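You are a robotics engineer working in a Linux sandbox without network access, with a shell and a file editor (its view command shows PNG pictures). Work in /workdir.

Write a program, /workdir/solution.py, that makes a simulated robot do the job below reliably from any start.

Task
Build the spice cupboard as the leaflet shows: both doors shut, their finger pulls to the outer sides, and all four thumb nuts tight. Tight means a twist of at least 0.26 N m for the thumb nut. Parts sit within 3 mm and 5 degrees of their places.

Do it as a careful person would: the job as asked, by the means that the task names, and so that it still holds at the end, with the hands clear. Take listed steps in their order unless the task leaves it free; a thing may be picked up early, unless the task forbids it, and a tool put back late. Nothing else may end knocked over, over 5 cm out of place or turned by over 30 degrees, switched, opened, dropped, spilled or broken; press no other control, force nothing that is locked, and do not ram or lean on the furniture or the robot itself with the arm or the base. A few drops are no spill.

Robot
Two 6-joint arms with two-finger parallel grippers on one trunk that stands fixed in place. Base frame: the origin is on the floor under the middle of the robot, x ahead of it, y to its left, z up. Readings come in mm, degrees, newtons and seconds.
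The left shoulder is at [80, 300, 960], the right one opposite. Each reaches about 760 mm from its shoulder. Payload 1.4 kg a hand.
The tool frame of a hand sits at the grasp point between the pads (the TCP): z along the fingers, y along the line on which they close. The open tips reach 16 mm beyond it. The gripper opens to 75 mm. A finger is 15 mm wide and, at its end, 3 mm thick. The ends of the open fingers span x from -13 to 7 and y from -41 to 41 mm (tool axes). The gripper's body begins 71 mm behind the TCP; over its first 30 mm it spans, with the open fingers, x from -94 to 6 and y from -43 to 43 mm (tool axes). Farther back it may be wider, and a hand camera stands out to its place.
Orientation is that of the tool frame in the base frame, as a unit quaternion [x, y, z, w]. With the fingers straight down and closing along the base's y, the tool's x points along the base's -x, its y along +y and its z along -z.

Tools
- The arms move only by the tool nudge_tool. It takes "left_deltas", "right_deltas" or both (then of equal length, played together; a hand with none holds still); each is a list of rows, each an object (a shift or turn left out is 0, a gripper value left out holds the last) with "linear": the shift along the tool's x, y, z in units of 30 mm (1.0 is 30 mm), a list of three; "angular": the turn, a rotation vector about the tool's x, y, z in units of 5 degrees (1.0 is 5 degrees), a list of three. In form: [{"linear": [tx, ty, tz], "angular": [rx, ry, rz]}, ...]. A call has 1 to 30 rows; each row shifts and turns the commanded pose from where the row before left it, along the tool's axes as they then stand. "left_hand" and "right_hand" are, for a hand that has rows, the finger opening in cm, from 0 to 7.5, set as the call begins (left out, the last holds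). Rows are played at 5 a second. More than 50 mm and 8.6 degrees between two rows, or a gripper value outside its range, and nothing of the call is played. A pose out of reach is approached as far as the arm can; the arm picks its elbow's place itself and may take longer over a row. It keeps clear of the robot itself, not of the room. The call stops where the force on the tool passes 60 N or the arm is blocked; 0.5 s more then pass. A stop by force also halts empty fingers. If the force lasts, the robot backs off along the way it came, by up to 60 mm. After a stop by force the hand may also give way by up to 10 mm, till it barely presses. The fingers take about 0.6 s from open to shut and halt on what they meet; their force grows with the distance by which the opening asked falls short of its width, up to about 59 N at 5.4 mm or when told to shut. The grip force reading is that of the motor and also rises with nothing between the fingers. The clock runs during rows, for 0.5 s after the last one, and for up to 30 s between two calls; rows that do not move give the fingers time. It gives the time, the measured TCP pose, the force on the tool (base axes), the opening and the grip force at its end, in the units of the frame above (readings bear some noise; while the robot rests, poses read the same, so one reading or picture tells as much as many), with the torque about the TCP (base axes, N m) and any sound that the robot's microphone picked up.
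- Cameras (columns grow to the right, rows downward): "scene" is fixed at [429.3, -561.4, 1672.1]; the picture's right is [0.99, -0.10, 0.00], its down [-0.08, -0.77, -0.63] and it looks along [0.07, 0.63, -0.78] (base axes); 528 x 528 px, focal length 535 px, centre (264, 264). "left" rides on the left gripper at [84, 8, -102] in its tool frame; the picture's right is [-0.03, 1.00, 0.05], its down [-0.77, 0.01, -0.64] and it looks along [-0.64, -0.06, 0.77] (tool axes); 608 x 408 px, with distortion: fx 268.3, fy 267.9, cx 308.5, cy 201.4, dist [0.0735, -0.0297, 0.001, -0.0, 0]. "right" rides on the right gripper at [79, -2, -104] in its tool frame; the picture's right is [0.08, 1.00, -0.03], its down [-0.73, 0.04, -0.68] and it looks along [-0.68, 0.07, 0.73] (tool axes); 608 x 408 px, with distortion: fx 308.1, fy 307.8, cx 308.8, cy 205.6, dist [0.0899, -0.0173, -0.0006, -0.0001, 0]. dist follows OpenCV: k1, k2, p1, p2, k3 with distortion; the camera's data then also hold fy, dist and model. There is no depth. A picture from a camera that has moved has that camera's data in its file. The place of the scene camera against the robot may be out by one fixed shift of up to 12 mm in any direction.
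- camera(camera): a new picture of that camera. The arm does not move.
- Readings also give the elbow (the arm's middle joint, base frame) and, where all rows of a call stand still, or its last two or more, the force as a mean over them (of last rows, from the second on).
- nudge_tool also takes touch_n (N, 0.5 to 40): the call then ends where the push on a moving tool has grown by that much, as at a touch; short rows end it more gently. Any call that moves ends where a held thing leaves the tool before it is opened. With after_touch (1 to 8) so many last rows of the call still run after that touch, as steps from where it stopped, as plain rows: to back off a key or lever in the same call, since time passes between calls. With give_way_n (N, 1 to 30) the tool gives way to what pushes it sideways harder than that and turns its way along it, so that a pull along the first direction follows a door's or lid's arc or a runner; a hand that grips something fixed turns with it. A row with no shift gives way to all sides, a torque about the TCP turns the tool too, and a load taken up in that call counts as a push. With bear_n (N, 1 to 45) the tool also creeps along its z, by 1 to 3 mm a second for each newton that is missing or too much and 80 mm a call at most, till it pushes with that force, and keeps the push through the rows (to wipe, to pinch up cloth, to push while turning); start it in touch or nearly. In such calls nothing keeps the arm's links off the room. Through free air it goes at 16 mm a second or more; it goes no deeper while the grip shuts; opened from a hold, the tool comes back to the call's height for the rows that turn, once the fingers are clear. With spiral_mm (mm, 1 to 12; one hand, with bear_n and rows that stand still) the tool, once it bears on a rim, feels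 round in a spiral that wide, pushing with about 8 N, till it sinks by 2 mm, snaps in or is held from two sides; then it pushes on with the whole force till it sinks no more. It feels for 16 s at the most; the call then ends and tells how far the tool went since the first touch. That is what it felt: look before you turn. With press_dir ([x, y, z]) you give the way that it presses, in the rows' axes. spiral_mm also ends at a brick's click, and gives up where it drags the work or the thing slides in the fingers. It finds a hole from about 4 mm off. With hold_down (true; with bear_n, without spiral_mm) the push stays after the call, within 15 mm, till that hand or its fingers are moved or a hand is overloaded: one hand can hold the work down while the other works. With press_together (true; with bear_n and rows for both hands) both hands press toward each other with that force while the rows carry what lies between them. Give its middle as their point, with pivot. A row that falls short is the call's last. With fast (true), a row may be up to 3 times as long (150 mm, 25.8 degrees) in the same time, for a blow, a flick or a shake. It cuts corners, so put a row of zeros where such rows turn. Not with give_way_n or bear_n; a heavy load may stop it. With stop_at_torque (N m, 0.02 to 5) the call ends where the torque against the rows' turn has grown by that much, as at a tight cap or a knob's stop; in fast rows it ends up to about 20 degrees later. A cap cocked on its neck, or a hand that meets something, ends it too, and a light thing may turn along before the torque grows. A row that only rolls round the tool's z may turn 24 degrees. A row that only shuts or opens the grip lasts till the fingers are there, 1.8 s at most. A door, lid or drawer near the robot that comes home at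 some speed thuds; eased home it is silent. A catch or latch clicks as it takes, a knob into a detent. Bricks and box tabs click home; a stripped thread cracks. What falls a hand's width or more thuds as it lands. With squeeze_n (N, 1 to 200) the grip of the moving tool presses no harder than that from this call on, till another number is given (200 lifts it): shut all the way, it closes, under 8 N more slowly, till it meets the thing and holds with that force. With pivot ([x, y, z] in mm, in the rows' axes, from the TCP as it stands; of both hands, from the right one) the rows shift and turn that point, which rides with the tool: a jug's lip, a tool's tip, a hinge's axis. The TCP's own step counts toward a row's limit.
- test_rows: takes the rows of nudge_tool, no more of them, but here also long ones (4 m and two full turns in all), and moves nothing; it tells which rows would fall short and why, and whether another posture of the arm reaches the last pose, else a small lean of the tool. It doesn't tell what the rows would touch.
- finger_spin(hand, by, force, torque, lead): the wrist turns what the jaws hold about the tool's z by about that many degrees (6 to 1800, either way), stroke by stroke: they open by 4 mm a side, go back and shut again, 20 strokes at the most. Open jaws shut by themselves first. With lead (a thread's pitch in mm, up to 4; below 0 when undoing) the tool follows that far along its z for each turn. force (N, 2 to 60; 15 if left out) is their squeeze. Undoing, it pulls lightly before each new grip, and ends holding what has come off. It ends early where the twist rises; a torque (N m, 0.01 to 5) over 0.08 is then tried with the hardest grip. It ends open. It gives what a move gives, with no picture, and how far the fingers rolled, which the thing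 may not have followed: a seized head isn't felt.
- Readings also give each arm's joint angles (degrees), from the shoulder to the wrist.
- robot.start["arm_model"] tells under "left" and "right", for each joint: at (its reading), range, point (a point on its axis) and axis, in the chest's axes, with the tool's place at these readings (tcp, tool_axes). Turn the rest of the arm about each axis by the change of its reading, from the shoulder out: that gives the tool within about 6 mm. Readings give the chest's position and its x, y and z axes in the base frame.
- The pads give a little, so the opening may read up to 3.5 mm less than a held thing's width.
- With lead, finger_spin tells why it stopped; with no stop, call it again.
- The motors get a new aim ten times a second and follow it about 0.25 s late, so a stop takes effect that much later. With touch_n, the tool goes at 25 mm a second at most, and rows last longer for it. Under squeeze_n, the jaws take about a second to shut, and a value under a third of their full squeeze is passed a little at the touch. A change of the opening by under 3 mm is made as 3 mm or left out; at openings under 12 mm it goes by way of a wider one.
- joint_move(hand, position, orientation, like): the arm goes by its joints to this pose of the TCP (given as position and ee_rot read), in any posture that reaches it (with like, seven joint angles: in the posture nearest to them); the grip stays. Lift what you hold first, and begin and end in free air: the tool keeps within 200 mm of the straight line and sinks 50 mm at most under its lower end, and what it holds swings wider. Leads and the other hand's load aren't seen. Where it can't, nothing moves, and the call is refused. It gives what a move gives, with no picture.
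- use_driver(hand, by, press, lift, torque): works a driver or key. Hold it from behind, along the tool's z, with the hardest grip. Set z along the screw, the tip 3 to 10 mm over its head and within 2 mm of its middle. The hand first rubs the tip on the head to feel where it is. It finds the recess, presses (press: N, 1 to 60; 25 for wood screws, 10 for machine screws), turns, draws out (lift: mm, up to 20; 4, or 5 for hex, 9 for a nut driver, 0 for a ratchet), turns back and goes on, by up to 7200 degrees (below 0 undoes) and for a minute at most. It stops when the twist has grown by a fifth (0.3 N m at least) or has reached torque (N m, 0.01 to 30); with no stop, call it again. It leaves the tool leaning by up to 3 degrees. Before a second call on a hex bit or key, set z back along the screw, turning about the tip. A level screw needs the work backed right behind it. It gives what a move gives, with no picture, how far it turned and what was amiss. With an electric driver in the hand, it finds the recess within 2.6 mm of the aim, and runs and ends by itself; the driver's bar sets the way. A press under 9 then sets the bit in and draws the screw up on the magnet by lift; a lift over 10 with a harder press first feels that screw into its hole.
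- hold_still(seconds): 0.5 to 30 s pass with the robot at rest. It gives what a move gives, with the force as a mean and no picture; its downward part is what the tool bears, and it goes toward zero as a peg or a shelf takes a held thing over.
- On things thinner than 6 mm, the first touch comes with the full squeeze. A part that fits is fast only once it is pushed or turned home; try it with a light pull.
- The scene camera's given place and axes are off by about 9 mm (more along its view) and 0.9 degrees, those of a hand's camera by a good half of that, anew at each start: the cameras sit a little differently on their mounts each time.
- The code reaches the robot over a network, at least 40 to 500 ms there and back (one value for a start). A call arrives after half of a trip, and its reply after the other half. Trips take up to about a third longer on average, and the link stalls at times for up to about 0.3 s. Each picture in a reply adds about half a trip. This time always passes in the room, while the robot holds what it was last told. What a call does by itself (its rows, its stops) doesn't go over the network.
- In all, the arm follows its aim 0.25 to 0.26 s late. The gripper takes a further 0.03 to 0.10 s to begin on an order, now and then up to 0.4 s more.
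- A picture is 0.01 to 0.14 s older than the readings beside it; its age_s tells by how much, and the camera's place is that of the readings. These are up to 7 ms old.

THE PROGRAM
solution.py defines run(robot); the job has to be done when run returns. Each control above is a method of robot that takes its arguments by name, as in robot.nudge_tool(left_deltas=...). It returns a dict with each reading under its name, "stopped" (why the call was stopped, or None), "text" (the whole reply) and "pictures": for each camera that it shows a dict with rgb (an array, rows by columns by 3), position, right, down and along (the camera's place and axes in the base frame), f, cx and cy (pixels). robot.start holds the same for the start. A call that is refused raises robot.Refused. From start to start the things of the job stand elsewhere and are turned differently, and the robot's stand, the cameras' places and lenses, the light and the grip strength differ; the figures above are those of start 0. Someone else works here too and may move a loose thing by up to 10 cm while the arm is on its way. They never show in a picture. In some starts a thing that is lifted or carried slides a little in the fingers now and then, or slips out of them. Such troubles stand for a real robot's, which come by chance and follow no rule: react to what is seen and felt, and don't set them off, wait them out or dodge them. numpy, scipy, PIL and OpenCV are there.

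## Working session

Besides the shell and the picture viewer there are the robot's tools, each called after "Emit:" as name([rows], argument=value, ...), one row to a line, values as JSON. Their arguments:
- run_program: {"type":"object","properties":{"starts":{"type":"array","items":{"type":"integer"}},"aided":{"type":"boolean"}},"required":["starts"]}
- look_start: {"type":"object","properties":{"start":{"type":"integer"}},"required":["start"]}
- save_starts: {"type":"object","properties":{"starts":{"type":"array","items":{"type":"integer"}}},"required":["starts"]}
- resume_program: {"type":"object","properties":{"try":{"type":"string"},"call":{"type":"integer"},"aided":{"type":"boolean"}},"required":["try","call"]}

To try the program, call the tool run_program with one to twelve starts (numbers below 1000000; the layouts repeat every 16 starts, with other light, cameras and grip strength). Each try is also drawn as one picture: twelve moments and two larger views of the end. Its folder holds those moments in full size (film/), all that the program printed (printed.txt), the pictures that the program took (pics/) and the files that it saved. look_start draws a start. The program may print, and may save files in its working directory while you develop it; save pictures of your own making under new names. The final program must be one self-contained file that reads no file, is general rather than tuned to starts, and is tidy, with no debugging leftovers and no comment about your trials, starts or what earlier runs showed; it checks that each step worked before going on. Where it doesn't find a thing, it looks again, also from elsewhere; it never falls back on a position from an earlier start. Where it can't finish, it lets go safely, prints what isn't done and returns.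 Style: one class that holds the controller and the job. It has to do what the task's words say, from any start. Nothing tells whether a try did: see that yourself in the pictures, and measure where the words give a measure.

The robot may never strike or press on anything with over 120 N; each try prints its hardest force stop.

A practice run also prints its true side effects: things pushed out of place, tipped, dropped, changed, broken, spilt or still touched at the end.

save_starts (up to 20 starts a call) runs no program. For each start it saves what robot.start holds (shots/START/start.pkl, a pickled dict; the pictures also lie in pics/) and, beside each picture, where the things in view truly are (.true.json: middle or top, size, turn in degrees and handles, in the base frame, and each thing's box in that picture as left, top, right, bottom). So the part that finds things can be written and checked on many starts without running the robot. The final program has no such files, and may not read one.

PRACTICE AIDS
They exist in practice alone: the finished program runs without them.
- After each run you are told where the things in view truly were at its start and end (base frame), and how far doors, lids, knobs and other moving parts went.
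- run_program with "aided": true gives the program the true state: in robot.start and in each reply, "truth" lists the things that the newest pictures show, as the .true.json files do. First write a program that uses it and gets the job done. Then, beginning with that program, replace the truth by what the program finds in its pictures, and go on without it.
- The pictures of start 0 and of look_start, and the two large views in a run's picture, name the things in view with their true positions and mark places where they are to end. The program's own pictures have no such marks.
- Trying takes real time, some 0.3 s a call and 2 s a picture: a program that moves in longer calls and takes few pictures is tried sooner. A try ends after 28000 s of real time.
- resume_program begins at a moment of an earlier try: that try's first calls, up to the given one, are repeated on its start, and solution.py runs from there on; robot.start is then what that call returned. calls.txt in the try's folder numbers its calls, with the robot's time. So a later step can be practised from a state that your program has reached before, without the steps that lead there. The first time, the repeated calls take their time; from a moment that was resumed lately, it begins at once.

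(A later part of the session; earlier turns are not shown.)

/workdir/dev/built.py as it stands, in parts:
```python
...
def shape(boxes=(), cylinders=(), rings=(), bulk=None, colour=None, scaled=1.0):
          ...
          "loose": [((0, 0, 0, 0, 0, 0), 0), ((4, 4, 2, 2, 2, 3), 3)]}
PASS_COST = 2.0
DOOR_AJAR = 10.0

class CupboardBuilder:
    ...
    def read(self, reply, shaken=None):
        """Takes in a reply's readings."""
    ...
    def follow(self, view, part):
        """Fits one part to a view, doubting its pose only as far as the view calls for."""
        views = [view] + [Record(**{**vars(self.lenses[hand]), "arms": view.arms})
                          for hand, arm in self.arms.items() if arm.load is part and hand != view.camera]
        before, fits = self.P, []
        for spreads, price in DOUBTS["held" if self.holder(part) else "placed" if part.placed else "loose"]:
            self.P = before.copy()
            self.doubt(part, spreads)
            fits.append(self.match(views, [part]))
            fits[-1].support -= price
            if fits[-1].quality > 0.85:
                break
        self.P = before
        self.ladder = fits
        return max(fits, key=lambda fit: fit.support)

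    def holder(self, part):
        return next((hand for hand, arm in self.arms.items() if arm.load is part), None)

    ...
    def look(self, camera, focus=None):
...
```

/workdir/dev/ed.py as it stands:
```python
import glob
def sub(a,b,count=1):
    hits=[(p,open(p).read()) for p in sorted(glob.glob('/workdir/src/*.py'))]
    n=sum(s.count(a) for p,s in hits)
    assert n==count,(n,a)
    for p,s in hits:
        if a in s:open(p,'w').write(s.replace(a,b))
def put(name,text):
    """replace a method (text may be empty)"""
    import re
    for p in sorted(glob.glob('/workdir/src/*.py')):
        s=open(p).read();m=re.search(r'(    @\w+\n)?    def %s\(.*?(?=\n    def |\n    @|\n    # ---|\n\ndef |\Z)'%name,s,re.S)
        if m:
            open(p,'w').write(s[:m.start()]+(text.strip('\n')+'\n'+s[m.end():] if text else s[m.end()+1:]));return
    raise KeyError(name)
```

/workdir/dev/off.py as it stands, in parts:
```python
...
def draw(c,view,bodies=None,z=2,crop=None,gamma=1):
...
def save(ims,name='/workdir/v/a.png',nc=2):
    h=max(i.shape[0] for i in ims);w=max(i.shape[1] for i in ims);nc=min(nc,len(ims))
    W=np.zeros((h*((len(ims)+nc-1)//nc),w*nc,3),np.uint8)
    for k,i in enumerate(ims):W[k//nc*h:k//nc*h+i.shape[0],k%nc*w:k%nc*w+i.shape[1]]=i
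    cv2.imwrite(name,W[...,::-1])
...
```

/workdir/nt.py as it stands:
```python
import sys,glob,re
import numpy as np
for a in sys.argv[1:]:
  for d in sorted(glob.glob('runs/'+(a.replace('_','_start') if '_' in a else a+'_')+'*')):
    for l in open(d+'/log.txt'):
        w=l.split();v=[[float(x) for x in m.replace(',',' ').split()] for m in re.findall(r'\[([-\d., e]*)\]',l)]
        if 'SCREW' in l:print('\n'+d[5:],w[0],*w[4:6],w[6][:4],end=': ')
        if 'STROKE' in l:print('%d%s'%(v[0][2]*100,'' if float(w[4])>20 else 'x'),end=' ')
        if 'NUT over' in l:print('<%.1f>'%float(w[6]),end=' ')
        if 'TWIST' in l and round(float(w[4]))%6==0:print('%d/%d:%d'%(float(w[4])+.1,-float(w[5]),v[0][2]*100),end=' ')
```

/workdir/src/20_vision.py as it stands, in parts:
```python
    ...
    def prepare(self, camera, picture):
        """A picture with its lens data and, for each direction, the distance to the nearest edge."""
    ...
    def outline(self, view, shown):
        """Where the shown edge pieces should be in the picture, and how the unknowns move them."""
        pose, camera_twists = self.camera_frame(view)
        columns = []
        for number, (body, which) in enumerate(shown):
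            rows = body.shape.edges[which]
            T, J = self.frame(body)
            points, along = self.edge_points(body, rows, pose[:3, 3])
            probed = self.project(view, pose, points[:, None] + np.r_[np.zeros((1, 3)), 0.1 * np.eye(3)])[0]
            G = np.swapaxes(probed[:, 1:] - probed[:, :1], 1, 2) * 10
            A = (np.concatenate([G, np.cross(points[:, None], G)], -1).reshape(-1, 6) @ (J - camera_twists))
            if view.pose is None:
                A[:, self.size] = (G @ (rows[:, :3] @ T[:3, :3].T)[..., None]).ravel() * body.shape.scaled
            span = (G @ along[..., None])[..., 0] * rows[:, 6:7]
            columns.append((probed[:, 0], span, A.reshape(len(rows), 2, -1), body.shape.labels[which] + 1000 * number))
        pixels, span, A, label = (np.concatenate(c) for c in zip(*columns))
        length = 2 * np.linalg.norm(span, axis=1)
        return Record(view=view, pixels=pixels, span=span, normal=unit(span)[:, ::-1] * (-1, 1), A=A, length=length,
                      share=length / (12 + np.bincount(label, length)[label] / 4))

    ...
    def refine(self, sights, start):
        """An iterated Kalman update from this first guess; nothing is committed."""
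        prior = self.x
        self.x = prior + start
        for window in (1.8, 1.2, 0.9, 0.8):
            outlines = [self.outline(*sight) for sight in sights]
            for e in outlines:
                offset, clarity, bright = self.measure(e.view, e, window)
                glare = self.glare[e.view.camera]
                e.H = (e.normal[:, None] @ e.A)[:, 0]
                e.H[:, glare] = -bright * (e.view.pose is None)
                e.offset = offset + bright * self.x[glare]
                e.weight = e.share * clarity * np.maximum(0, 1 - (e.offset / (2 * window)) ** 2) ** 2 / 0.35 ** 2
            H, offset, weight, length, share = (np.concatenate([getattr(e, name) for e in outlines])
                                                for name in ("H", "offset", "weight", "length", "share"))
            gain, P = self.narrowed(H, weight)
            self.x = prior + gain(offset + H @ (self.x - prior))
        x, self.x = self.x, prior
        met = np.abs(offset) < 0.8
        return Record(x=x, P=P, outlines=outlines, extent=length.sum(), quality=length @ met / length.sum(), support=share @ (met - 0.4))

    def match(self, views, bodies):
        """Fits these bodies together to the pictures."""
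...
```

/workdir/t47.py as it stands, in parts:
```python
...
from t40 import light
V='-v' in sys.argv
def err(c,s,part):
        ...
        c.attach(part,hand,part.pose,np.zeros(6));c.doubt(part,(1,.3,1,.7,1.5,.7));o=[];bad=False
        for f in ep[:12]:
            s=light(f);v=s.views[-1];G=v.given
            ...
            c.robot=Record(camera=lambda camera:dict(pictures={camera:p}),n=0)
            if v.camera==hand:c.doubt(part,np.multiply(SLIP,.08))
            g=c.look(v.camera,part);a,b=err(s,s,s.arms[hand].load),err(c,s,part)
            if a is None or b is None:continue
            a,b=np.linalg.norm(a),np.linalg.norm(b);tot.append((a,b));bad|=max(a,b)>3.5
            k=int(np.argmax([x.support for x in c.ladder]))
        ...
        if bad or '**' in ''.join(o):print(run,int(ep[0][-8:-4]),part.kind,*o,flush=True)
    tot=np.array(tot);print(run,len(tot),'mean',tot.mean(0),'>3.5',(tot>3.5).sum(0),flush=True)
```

```bash
cd /workdir && mv nt.py nuts.py && python t47.py -v 018_77 111; python t47.py -v 018_78 96;  python t47.py -v 018_76 262 471 579; python t47.py -v 018_65 214 341 463 479 645
```

```text
111 o2>2 True 0.82/1796 11.7 | 0.84/1820 10.6 | 0.82/1821 6.8 | 0.84/1847 5.2 [ 0.97 -1.27  0.29 -0.63 -0.47 -0.43] [-1.07  1.85 -0.91]
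113 o*2>2 True 0.77/1839 10.6 | 0.87/1811 11.2 [ 0.87 -1.4   0.51 -0.22 -0.31 -0.71] [-1.88  1.64  0.05]
117 W1>1 True 0.85/2452 22.2 | 0.83/2462 19.6 | 0.82/2444 16.5 | 0.76/2270 9.6 [ 0.77 -2.93  0.88 -0.29 -0.28 -0.32] [-0.61 -0.22 -0.27]
119 W2>2 True 0.87/3091 26.7 [ 0.8  -2.66  0.96 -0.13 -0.31 -0.38] [-1.47 -0.82  0.37]
121 o1>1 True 0.78/1797 10.6 | 0.76/1810 9.4 | 0.76/1814 6.5 | 0.95/1718 7.6 [ 0.77 -2.26  1.09  0.02 -0.3  -0.4 ] [-1.41 -0.26 -0.15]
122 W1>1 True 0.84/3047 24.5 | 0.83/3049 23.7 | 0.83/3050 21.2 | 0.83/3050 18.2 [ 0.79 -1.69  1.08  0.24 -0.32 -0.47] [-1.45  0.06 -0.12]
127 o**2>6 True 0.74/1806 9.6 | 0.77/1808 8.7 | 0.99/1656 11.4 [-0.4  -6.05  3.1   1.43 -0.31 -1.26] [-1.87 -5.88  1.65]
128 W2>5 True 0.81/3043 20.5 | 0.81/3174 19.8 | 0.82/3070 18.2 | 0.82/3227 14.6 [-0.32 -5.25  2.56  0.91 -0.35 -1.72] [-2.27 -4.36  1.12]
018_77 111 post o2>2 o*2>2 W1>1 W2>2 o1>1 W1>1 o**2>6 W2>5
018_77 8 mean [1.69 2.7 ] >3.5 [0 2]
96 o*2>2 True 0.82/366 6.2 | 0.94/428 8.2 [ 0.05 -1.23  1.66 -1.26  0.13  0.32] [ 1.36 -1.85 -0.43]
98 o*2>1 True 0.63/1271 7.4 | 0.78/1234 8.3 | 0.77/1212 4.4 | 0.84/1498 5.6 [-1.2  -3.69  1.76 -2.7   0.66  0.98] [ 0.86  0.8  -0.71]
102 W*3>3 True 0.65/2437 15.1 | 0.80/2474 18.9 | 0.76/2258 14.0 | 0.79/2463 13.0 [-0.88  1.74  1.55  0.05  0.4   0.24] [-0.09  2.61 -0.39]
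104 W2>2 True 0.79/1838 22.3 | 0.82/1847 20.0 | 0.84/1865 19.5 | 0.84/1556 12.9 [-0.96  1.6   1.57  0.05  0.44  0.36] [-0.03  1.83 -0.05]
107 o**1>2 True 0.73/1238 7.9 | 0.64/1240 4.9 | 0.83/1362 10.3 | 0.82/1254 4.0 [-0.28 -3.73  1.98 -3.01  0.1   0.32] [1.68 1.15 0.72]
108 W**1>1 True 0.78/1970 19.8 | 0.82/1879 20.0 | 0.85/1866 20.0 [-0.23  1.46  1.55  0.03  0.07  0.44] [0.02 0.82 0.4 ]
111 o3>2 True 0.85/1233 9.9 | 0.86/1218 8.7 [-0.2   1.05  1.55 -0.14  0.07  0.56] [ 0.21  2.26 -0.17]
112 W3>2 True 0.88/1929 22.5 [-0.21  0.84  1.55 -0.22  0.07  0.51] [ 0.39  2.25 -0.35]
018_78 96 post o*2>2 o*2>1 W*3>3 W2>2 o**1>2 W**1>1 o3>2 W3>2
018_78 8 mean [1.9  1.98] >3.5 [0 0]
262 o3>3 True 1.00/649 8.8 [-1.34  2.19  1.45  2.16  1.33 -0.07] [-0.86 -1.44  2.53]
264 o**8>10 True 0.49/660 3.0 | 0.68/692 3.9 | 0.98/721 4.5 [ 0.51  1.89 10.39  2.22  0.71  0.09] [-1.16  2.88  9.41]
266 W**2>2 True 0.68/1155 5.7 | 0.77/1083 6.2 | 0.82/1087 8.4 | 0.81/1115 5.5 [ 0.35 -0.36 -0.3  -0.3   0.67 -0.08] [ 0.98 -1.52  0.95]
269 W2>2 True 0.81/1162 12.5 | 0.82/1177 11.0 | 0.82/1177 8.5 | 0.82/1188 5.9 [ 0.37 -0.27 -0.34 -0.21  0.66 -0.06] [ 0.97 -1.55  0.85]
271 W2>2 True 0.81/1169 12.4 | 0.81/1156 11.0 | 0.81/1153 8.3 | 0.80/1119 3.9 [ 0.37 -0.19 -0.35 -0.14  0.65 -0.04] [ 0.98 -1.49  0.79]
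018_76 262 short plank o3>3 o**8>10 W**2>2 W2>2 W2>2
471 o5>2 True 0.98/537 5.9 [-1.07 -0.1   0.53  0.35  1.09 -0.2 ] [ 0.96 -0.45  1.47]
474 o*8>5 True 0.43/571 0.8 | 0.87/596 3.9 [ 0.06  3.97  4.38  3.23  0.49 -0.17] [2.05 3.25 3.32]
476 W*1>1 True 0.51/1004 1.3 | 0.80/1031 10.4 | 0.76/1033 6.4 | 0.80/1029 4.2 [-0.   -0.57 -0.34 -0.17 -0.09 -0.03] [ 0.47 -0.73 -0.61]
479 W1>1 True 0.82/1065 12.2 | 0.82/1066 10.7 | 0.82/1066 8.2 | 0.82/1066 5.2 [ 0.04 -0.43 -0.21 -0.18 -0.12  0.02] [ 0.36 -0.8  -0.6 ]
483 W1>1 True 0.87/947 12.2 [ 0.04 -0.35 -0.1  -0.19 -0.12  0.05] [ 0.31 -0.76 -0.56]
018_76 471 short plank o5>2 o*8>5 W*1>1 W1>1 W1>1
579 o6>6 True 1.00/608 9.2 [-6.59 -3.33  0.25 -1.5   2.99  0.23] [ 4.39 -3.3   1.64]
582 o4>4 True 1.00/622 9.2 [-6.53 -3.16  0.63 -1.56  2.98  0.25] [4.23 0.82 0.37]
584 W1>4 True 0.71/1276 10.1 | 0.73/1266 8.9 | 0.74/1306 6.6 | 0.85/1313 5.2 [-6.45 -3.14  1.71 -1.57  2.97  0.26] [3.58 1.45 1.07]
587 W3>4 True 0.70/1275 10.3 | 0.66/1399 7.4 | 0.65/1465 5.4 | 0.88/1442 7.2 [-6.44 -3.15  1.79 -1.58  2.97  0.26] [3.54 1.51 1.11]
589 W2>4 True 0.60/1295 7.1 | 0.60/1289 6.1 | 0.55/1308 3.0 | 0.85/1565 6.5 [-6.44 -3.15  1.69 -1.59  2.97  0.26] [3.56 1.44 1.02]
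018_76 579 door o6>6 o4>4 W1>4 W3>4 W2>4
018_76 15 mean [3.16 3.4 ] >3.5 [5 7]
214 o1>1 True 1.00/659 6.2 [ 0.73 -0.04  0.9   0.04 -0.42 -0.19] [-0.11 -0.77  0.11]
216 o*1>6 True 0.70/662 3.5 | 0.95/644 4.2 [ 0.48 -3.28 -1.73 -2.95  0.57 -0.43] [-1.92  2.67  5.07]
218 W*1>1 True 0.71/976 5.4 | 0.99/1073 9.5 [ 0.15 -6.58 -7.15 -5.93 -0.04  0.05] [ 0.24  0.85 -0.18]
221 W1>1 True 0.99/1110 11.1 [ 0.16 -6.67 -7.24 -5.94 -0.06  0.04] [ 0.23  0.71 -0.27]
223 W1>1 True 0.99/990 10.7 [ 0.17 -6.64 -7.24 -5.95 -0.07  0.02] [ 0.23  0.73 -0.27]
018_65 214 long plank o1>1 o*1>6 W*1>1 W1>1 W1>1
341 o1>1 True 0.86/505 8.1 [ 0.39 -0.57 -0.59 -0.74 -0.37  0.08] [-0.51 -0.66 -0.89]
343 o7>7 True 0.80/517 6.6 | 0.80/525 5.2 | 0.80/493 2.6 | 0.80/525 -0.3 [ 0.42 -0.55 -0.64 -0.73 -0.38  0.09] [-0.42 -0.26 -7.28]
347 W2>1 True 0.86/936 15.0 [ 0.42 -0.34 -0.48 -0.69 -0.38  0.05] [-1.22 -0.08 -0.5 ]
349 W1>1 True 0.85/833 12.9 [ 0.4  -0.49 -0.66 -0.66 -0.39  0.04] [-0.57  0.39 -0.83]
351 o1>1 True 0.77/489 6.3 | 0.77/488 4.8 | 0.80/487 2.7 | 0.76/600 -1.6 [ 0.38 -0.59 -0.64 -0.75 -0.36  0.05] [-0.15  1.05 -0.79]
352 W1>1 True 0.80/839 11.3 | 0.79/833 9.5 | 0.79/841 7.0 | 0.79/833 4.0 [ 0.35 -0.63 -0.61 -0.77 -0.33  0.05] [-0.1   1.04 -0.72]
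354 o2>1 True 0.74/463 5.5 | 0.73/460 3.8 | 0.78/462 2.2 | 0.81/457 -0.7 [ 0.33 -0.56 -0.61 -0.76 -0.31  0.04] [-0.24  0.93 -0.83]
355 W2>1 True 0.74/790 9.2 | 0.74/789 7.8 | 0.74/782 5.1 | 0.74/782 2.1 [ 0.31 -0.73 -0.7  -0.78 -0.3   0.04] [-0.05  0.91 -0.94]
018_65 341 short plank o1>1 o7>7 W2>1 W1>1 o1>1 W1>1 o2>1 W2>1
463 o6>4 True 0.91/657 5.1 [ 0.06 -3.9   4.25 -3.84 -0.55 -0.33] [0.86 0.99 4.1 ]
466 o6>5 True 0.94/567 5.1 [ 0.1  -4.33  4.92 -4.26 -0.62 -0.35] [-3.7  -0.24  3.38]
468 W7>4 True 0.84/876 7.8 | 0.81/996 6.2 | 0.83/1062 5.1 | 0.85/888 3.1 [ 0.07 -3.04  4.62 -2.51 -0.61 -0.15] [-2.85  0.49  3.43]
471 W*7>6 True 0.79/962 5.5 | 0.85/958 6.4 [-0.03 -3.64  6.04 -3.71 -0.58 -0.2 ] [-3.47  1.08  4.56]
473 W6>6 True 0.87/1122 7.3 [-0.08 -3.51  6.08 -3.73 -0.53 -0.21] [-3.46  1.13  4.61]
018_65 463 long plank o6>4 o6>5 W7>4 W*7>6 W6>6
479 o15>5 True 0.72/486 4.7 | 0.80/475 3.6 | 0.69/466 -0.9 | 0.84/400 -1.8 [ 0.6  -0.26 -0.79  0.67  0.13 -0.44] [-1.41  2.97  4.32]
481 o11>5 True 0.82/486 4.6 | 0.87/475 4.1 [ 0.91 -0.36 -1.16  0.45  0.12 -0.57] [0.91 2.02 4.48]
486 W*1>1 True 0.81/1352 10.2 | 0.90/1370 10.4 [-1.03 -3.5  -5.19 -2.12  0.13  0.42] [ 0.3  -0.69 -0.63]
488 W1>1 True 0.87/1281 12.1 [-0.36 -3.73 -5.46 -2.29  0.13  0.09] [ 0.38 -0.29 -0.79]
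491 o*15>17 True 0.47/400 1.3 | 0.67/422 2.3 | 0.93/425 -0.2 [ 0.55 -3.34 -5.75 -1.33 -0.49 -0.06] [ 0.03  8.15 14.39]
492 W1>17 False 0.36/1318 0.6 | 0.38/1300 -1.2 | 0.37/1297 -3.1 | 0.46/1202 -4.4 [ 0.62 -3.34 -5.77 -1.34 -0.49 -0.09] [ 0.13  8.15 14.36]
502 o*33>35 False 0.14/365 -2.1 | 0.46/326 0.1 | 0.47/369 -1.3 | 0.48/320 -6.4 [ 0.62 -3.3  -5.79 -1.35 -0.5  -0.09] [ 4.12 12.77 32.32]
503 W*33>35 False 0.29/1125 -2.2 | 0.44/1118 1.2 | 0.35/1101 -2.3 | 0.41/1208 -5.5 [ 0.59 -3.3  -5.79 -1.35 -0.5  -0.08] [ 4.1  12.77 32.32]
507 o31>27 False 0.39/491 0.2 | 0.38/491 -0.1 | 0.57/512 -0.4 | 0.57/242 -5.0 [ 0.59 -3.29 -5.8  -1.35 -0.5  -0.08] [ 4.97 10.43 23.99]
508 W*23>27 False 0.32/1436 -2.4 | 0.37/1583 -1.3 | 0.30/1370 -5.4 | 0.31/1320 -7.8 [ 0.57 -3.29 -5.8  -1.35 -0.5  -0.07] [ 4.95 10.42 23.99]
518 o*13>30 True 0.27/489 -0.6 | 0.49/509 0.4 | 0.44/514 -2.4 | 0.36/275 -7.2 [ 0.03 -0.29 -4.33  0.22  0.36 -0.42] [ 0.28  5.82 29.55]
519 W6>30 False 0.35/1156 -0.7 | 0.31/1142 -3.7 | 0.32/1396 -5.8 | 0.42/906 -6.3 [ 0.03 -0.29 -4.33  0.22  0.36 -0.42] [ 0.28  5.82 29.55]
018_65 479 long plank o15>5 o11>5 W*1>1 W1>1 o*15>17 W1>17 o*33>35 W*33>35 o31>27 W*23>27 o*13>30 W6>30
645 o4>5 True 0.90/337 4.3 [-0.04 -2.26 -1.16 -1.43  0.03  0.16] [ 0.29 -3.99 -2.82]
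647 o*3>6 True 0.75/337 2.9 | 0.86/339 3.0 [-0.04 -2.96 -3.33 -2.    0.01  0.17] [-2.44  0.22 -5.93]
651 W*1>1 True 0.52/906 2.7 | 0.95/932 11.1 [  0.44 -10.12   1.77  -8.97  -0.03   0.62] [ 0.75  0.07 -0.87]
653 W1>1 True 0.81/946 11.7 | 0.79/921 9.7 | 0.85/936 8.3 | 0.72/934 3.0 [  0.33 -10.09   1.99  -9.14  -0.09   0.44] [ 0.66 -0.1  -0.68]
655 o2>1 True 0.92/323 5.3 [ 0.37 -9.64  1.75 -8.78 -0.08  0.51] [ 0.75  1.11 -0.45]
656 W1>1 True 0.86/925 13.1 [ 0.25 -9.55  1.75 -8.82 -0.09  0.37] [ 0.63  1.   -0.44]
659 o1>2 True 0.90/271 4.1 [ 0.25 -9.81  2.02 -9.09 -0.07  0.38] [ 1.23  0.84 -0.97]
660 W2>2 True 0.81/796 10.2 | 0.85/798 9.6 [ 0.22 -9.72  1.96 -9.08 -0.07  0.34] [ 1.15  0.83 -1.05]
018_65 645 short plank o4>5 o*3>6 W*1>1 W1>1 o2>1 W1>1 o1>2 W2>2
018_65 38 mean [6.61 7.88] >3.5 [16 19]
```

```bash
cd /workdir && python - <<'E'
import re
s=open('t47.py').read()
s=s.replace("            if v.camera==hand:c.doubt","            if 'p%d'%s.robot.n in sys.argv:\n                w=c.prepare(v.camera,p);IM.extend(draw(c,w,b,z=2.2,crop=(304,CY,220),gamma=.8) for b in([],[part]));save(IM,nc=4)\n            if v.camera==hand:c.doubt")
s=s.replace("V='-v' in sys.argv","V='-v' in sys.argv;IM=[];CY=int(os.environ.get('CY',220))")
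open('t47.py','w').write(s)
E
python t47.py 018_76 262 471 p262 p264 p471 p474; cp v/a.png v/b.png; CY=260 python t47.py 018_77 111 p121 p127 018_78 96 p96 p107
```

```text
018_76 262 short plank o3>3 o**8>10 W**2>2 W2>2 W2>2
018_76 471 short plank o5>2 o*8>5 W*1>1 W1>1 W1>1
018_76 10 mean [3.24 2.9 ] >3.5 [3 2]
018_77 111 post o2>2 o*2>2 W1>1 W2>2 o1>1 W1>1 o**2>6 W2>5
018_77 8 mean [1.69 2.7 ] >3.5 [0 2]
018_78 96 post o*2>2 o*2>1 W*3>3 W2>2 o**1>2 W**1>1 o3>2 W3>2
018_78 8 mean [1.9  1.98] >3.5 [0 0]
```

View /workdir/v/b.png

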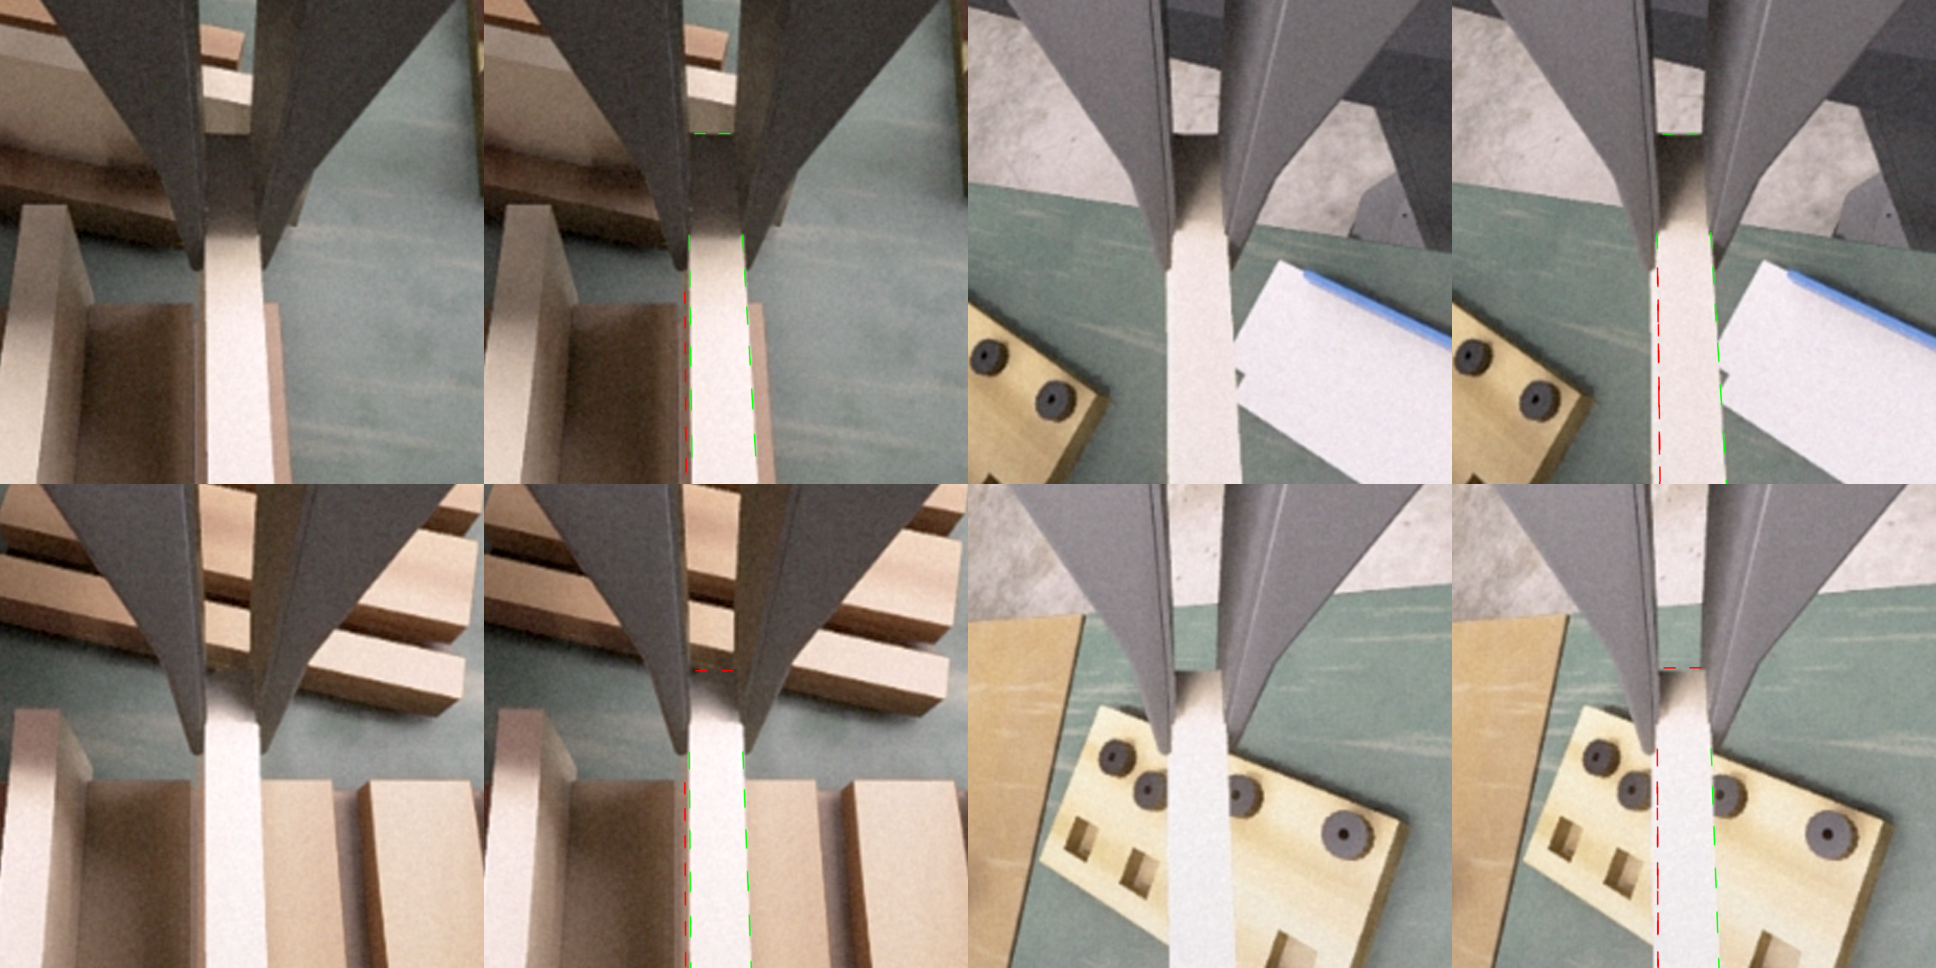

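View /workdir/v/a.png

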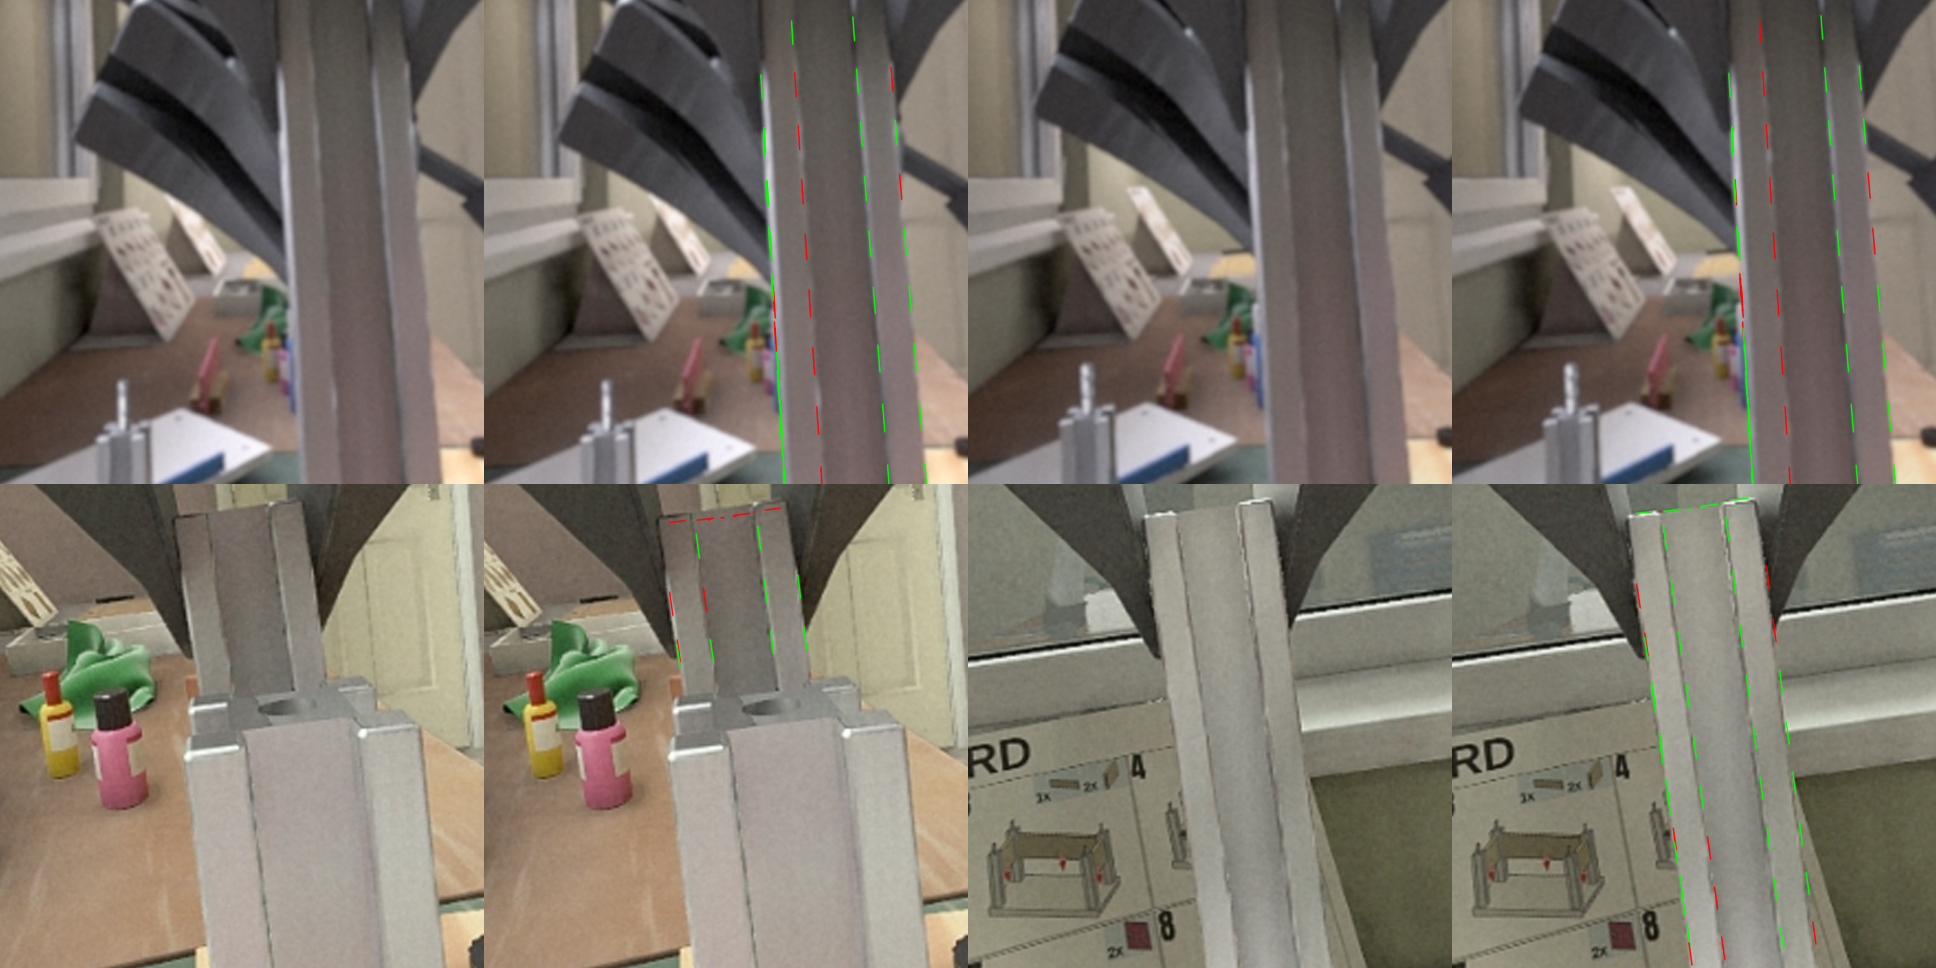

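```bash
cd /workdir && cat > e2.py <<'E'
import sys;sys.path.insert(0,'dev')
from ed import *
sub('''            columns.append((probed[:, 0], span, A.reshape(len(rows), 2, -1), body.shape.labels[which] + 1000 * number))
        pixels, span, A, label = (np.concatenate(c) for c in zip(*columns))''','''            noise = np.hypot(0.3, NZ * np.linalg.norm(G[:, 0], axis=1) * body.shape.scaled)
            columns.append((probed[:, 0], span, noise, A.reshape(len(rows), 2, -1), body.shape.labels[which] + 1000 * number))
        pixels, span, noise, A, label = (np.concatenate(c) for c in zip(*columns))''')
sub('''A=A, length=length,
                      share=''','''A=A, length=length,
                      noise=noise, share=''')
sub('** 2 / 0.35 ** 2','** 2 / e.noise ** 2')
sub('''            if fits[-1].quality > 0.85:
                break''','''            if fits[-1].quality > 0.85 or self.holder(part) == view.camera:
                break''')
sub('PASS_COST = 2.0','PASS_COST = 2.0\nNZ = float(__import__("os").environ.get("NZ", 0.25))')
E
python e2.py
python - <<'E'
s=open('/workdir/t47.py').read()
s=s.replace("g=c.look(v.camera,part);a,b","""if os.environ.get('OWN')=='0':
                if v.camera==hand:c.follow=lambda *a:Record(quality=0,extent=0)
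                else:
                    vars(c).pop('follow',0);c.match=lambda vs,b:Dev.match(c,vs[:1],b)
                c.ladder=[Record(support=0,quality=0,extent=0)]
            g=c.look(v.camera,part);a,b""")
s=s.replace("a,b=np.linalg.norm(a),np.linalg.norm(b);tot.append((a,b));bad|=max(a,b)>3.5","""nw=''.join(o).count('W')
            if v.camera!=hand and nw in(1,2) and len(ep)>6:tot.append((a,b))
            a,b=np.linalg.norm(a),np.linalg.norm(b);bad|=b>3.5 and v.camera!=hand""")
s=s.replace("print(run,len(tot),'mean',tot.mean(0),'>3.5',(tot>3.5).sum(0),flush=True)","tot=np.linalg.norm(tot-np.median(tot,0),axis=2);print(run,len(tot),'median',np.median(tot,0),'mean',tot.mean(0),'>2',(tot>2).sum(0),flush=True)")
s=s.replace("for f in ep[:12]:","for f in ep[:8]:")
open('/workdir/t47.py','w').write(s)
E
R="018_65 018_69 018_78 018_75 018_76 018_77"
(NZ=.25 python t47.py $R > v/o1 2>&1 & NZ=.25 OWN=0 python t47.py $R > v/o2 2>&1; wait); cat v/o1; echo; cat v/o2
```

```text
018_65 214 long plank o1>1 o1>9 W**1>1 W1>1 W1>1
018_65 479 long plank o15>6 o11>6 W1>1 W1>1 o15>16 W**1>16 o33>36 W*33>36
018_65 707 door o1>1 o3>6 W*2>4 W1>3 W1>3
018_65 26 median [0.83 0.86] mean [0.84 1.38] >2 [1 1]
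018_69 162 post o3>1 o2>0 W**1>1 W1>1 o1>1 W1>1 o2>1 W1>1
018_69 281 short plank o2>1 o0>0 W1>1 W1>1 o14>13 W18>13 o1>9 W**4>11
018_69 486 short plank o13>13 o14>15 W**5>1 W1>1 o2>1 W2>1 o4>1 W2>1
018_69 839 door o3>3 o9>2 W*0>4 W*0>3 o3>4 W*2>4 o4>3 W2>3
018_69 26 median [1.   0.92] mean [1.91 1.52] >2 [3 3]
018_78 14 median [0.66 0.82] mean [0.64 0.77] >2 [0 0]
018_75 159 post o2>2 o2>1 W*2>2 W2>1 o2>1 W2>1 o1>1 W**1>1
018_75 294 short plank o1>1 o6>1 W2>2 W*2>1 o15>15 W**15>9 o20>8 W*20>8
018_75 26 median [0.96 0.87] mean [1.52 1.13] >2 [1 1]
018_76 579 door o6>6 o4>4 W1>4 W3>4 W2>4
018_76 28 median [0.84 0.87] mean [0.92 0.92] >2 [1 3]
018_77 513 short plank o3>3 o2>2 W6>2 W3>2 W**1>1
018_77 26 median [0.75 0.81] mean [0.82 0.8 ] >2 [0 0]

018_65 479 long plank o15>6 o11>6 W1>1 W1>1 o15>16 W**1>1 o33>21 W33>21
018_65 707 door o1>1 o3>6 W2>5 W1>5 W1>5
018_65 26 median [0.83 0.67] mean [0.84 0.74] >2 [1 0]
018_69 281 short plank o2>0 o0>1 W1>1 W1>1 o14>13 W*18>13 o1>8 W4>8
018_69 486 short plank o13>13 o14>15 W5>12 W**1>2 o2>2 W2>2 o4>3 W2>2
018_69 536 short plank o2>6 o4>6 W4>4 W4>4 W*4>4
018_69 26 median [1.   0.93] mean [1.91 1.3 ] >2 [3 2]
018_78 96 post o2>3 o2>3 W3>4 W2>2 o1>0 W1>0 o3>2 W3>2
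018_78 14 median [0.66 0.7 ] mean [0.64 0.71] >2 [0 0]
018_75 294 short plank o1>1 o6>1 W2>2 W2>2 o15>16 W*15>16 o20>14 W20>14
018_75 26 median [0.96 0.92] mean [1.52 1.5 ] >2 [1 1]
018_76 28 median [0.84 0.75] mean [0.92 0.92] >2 [1 2]
018_77 26 median [0.75 0.79] mean [0.82 0.86] >2 [0 0]
```

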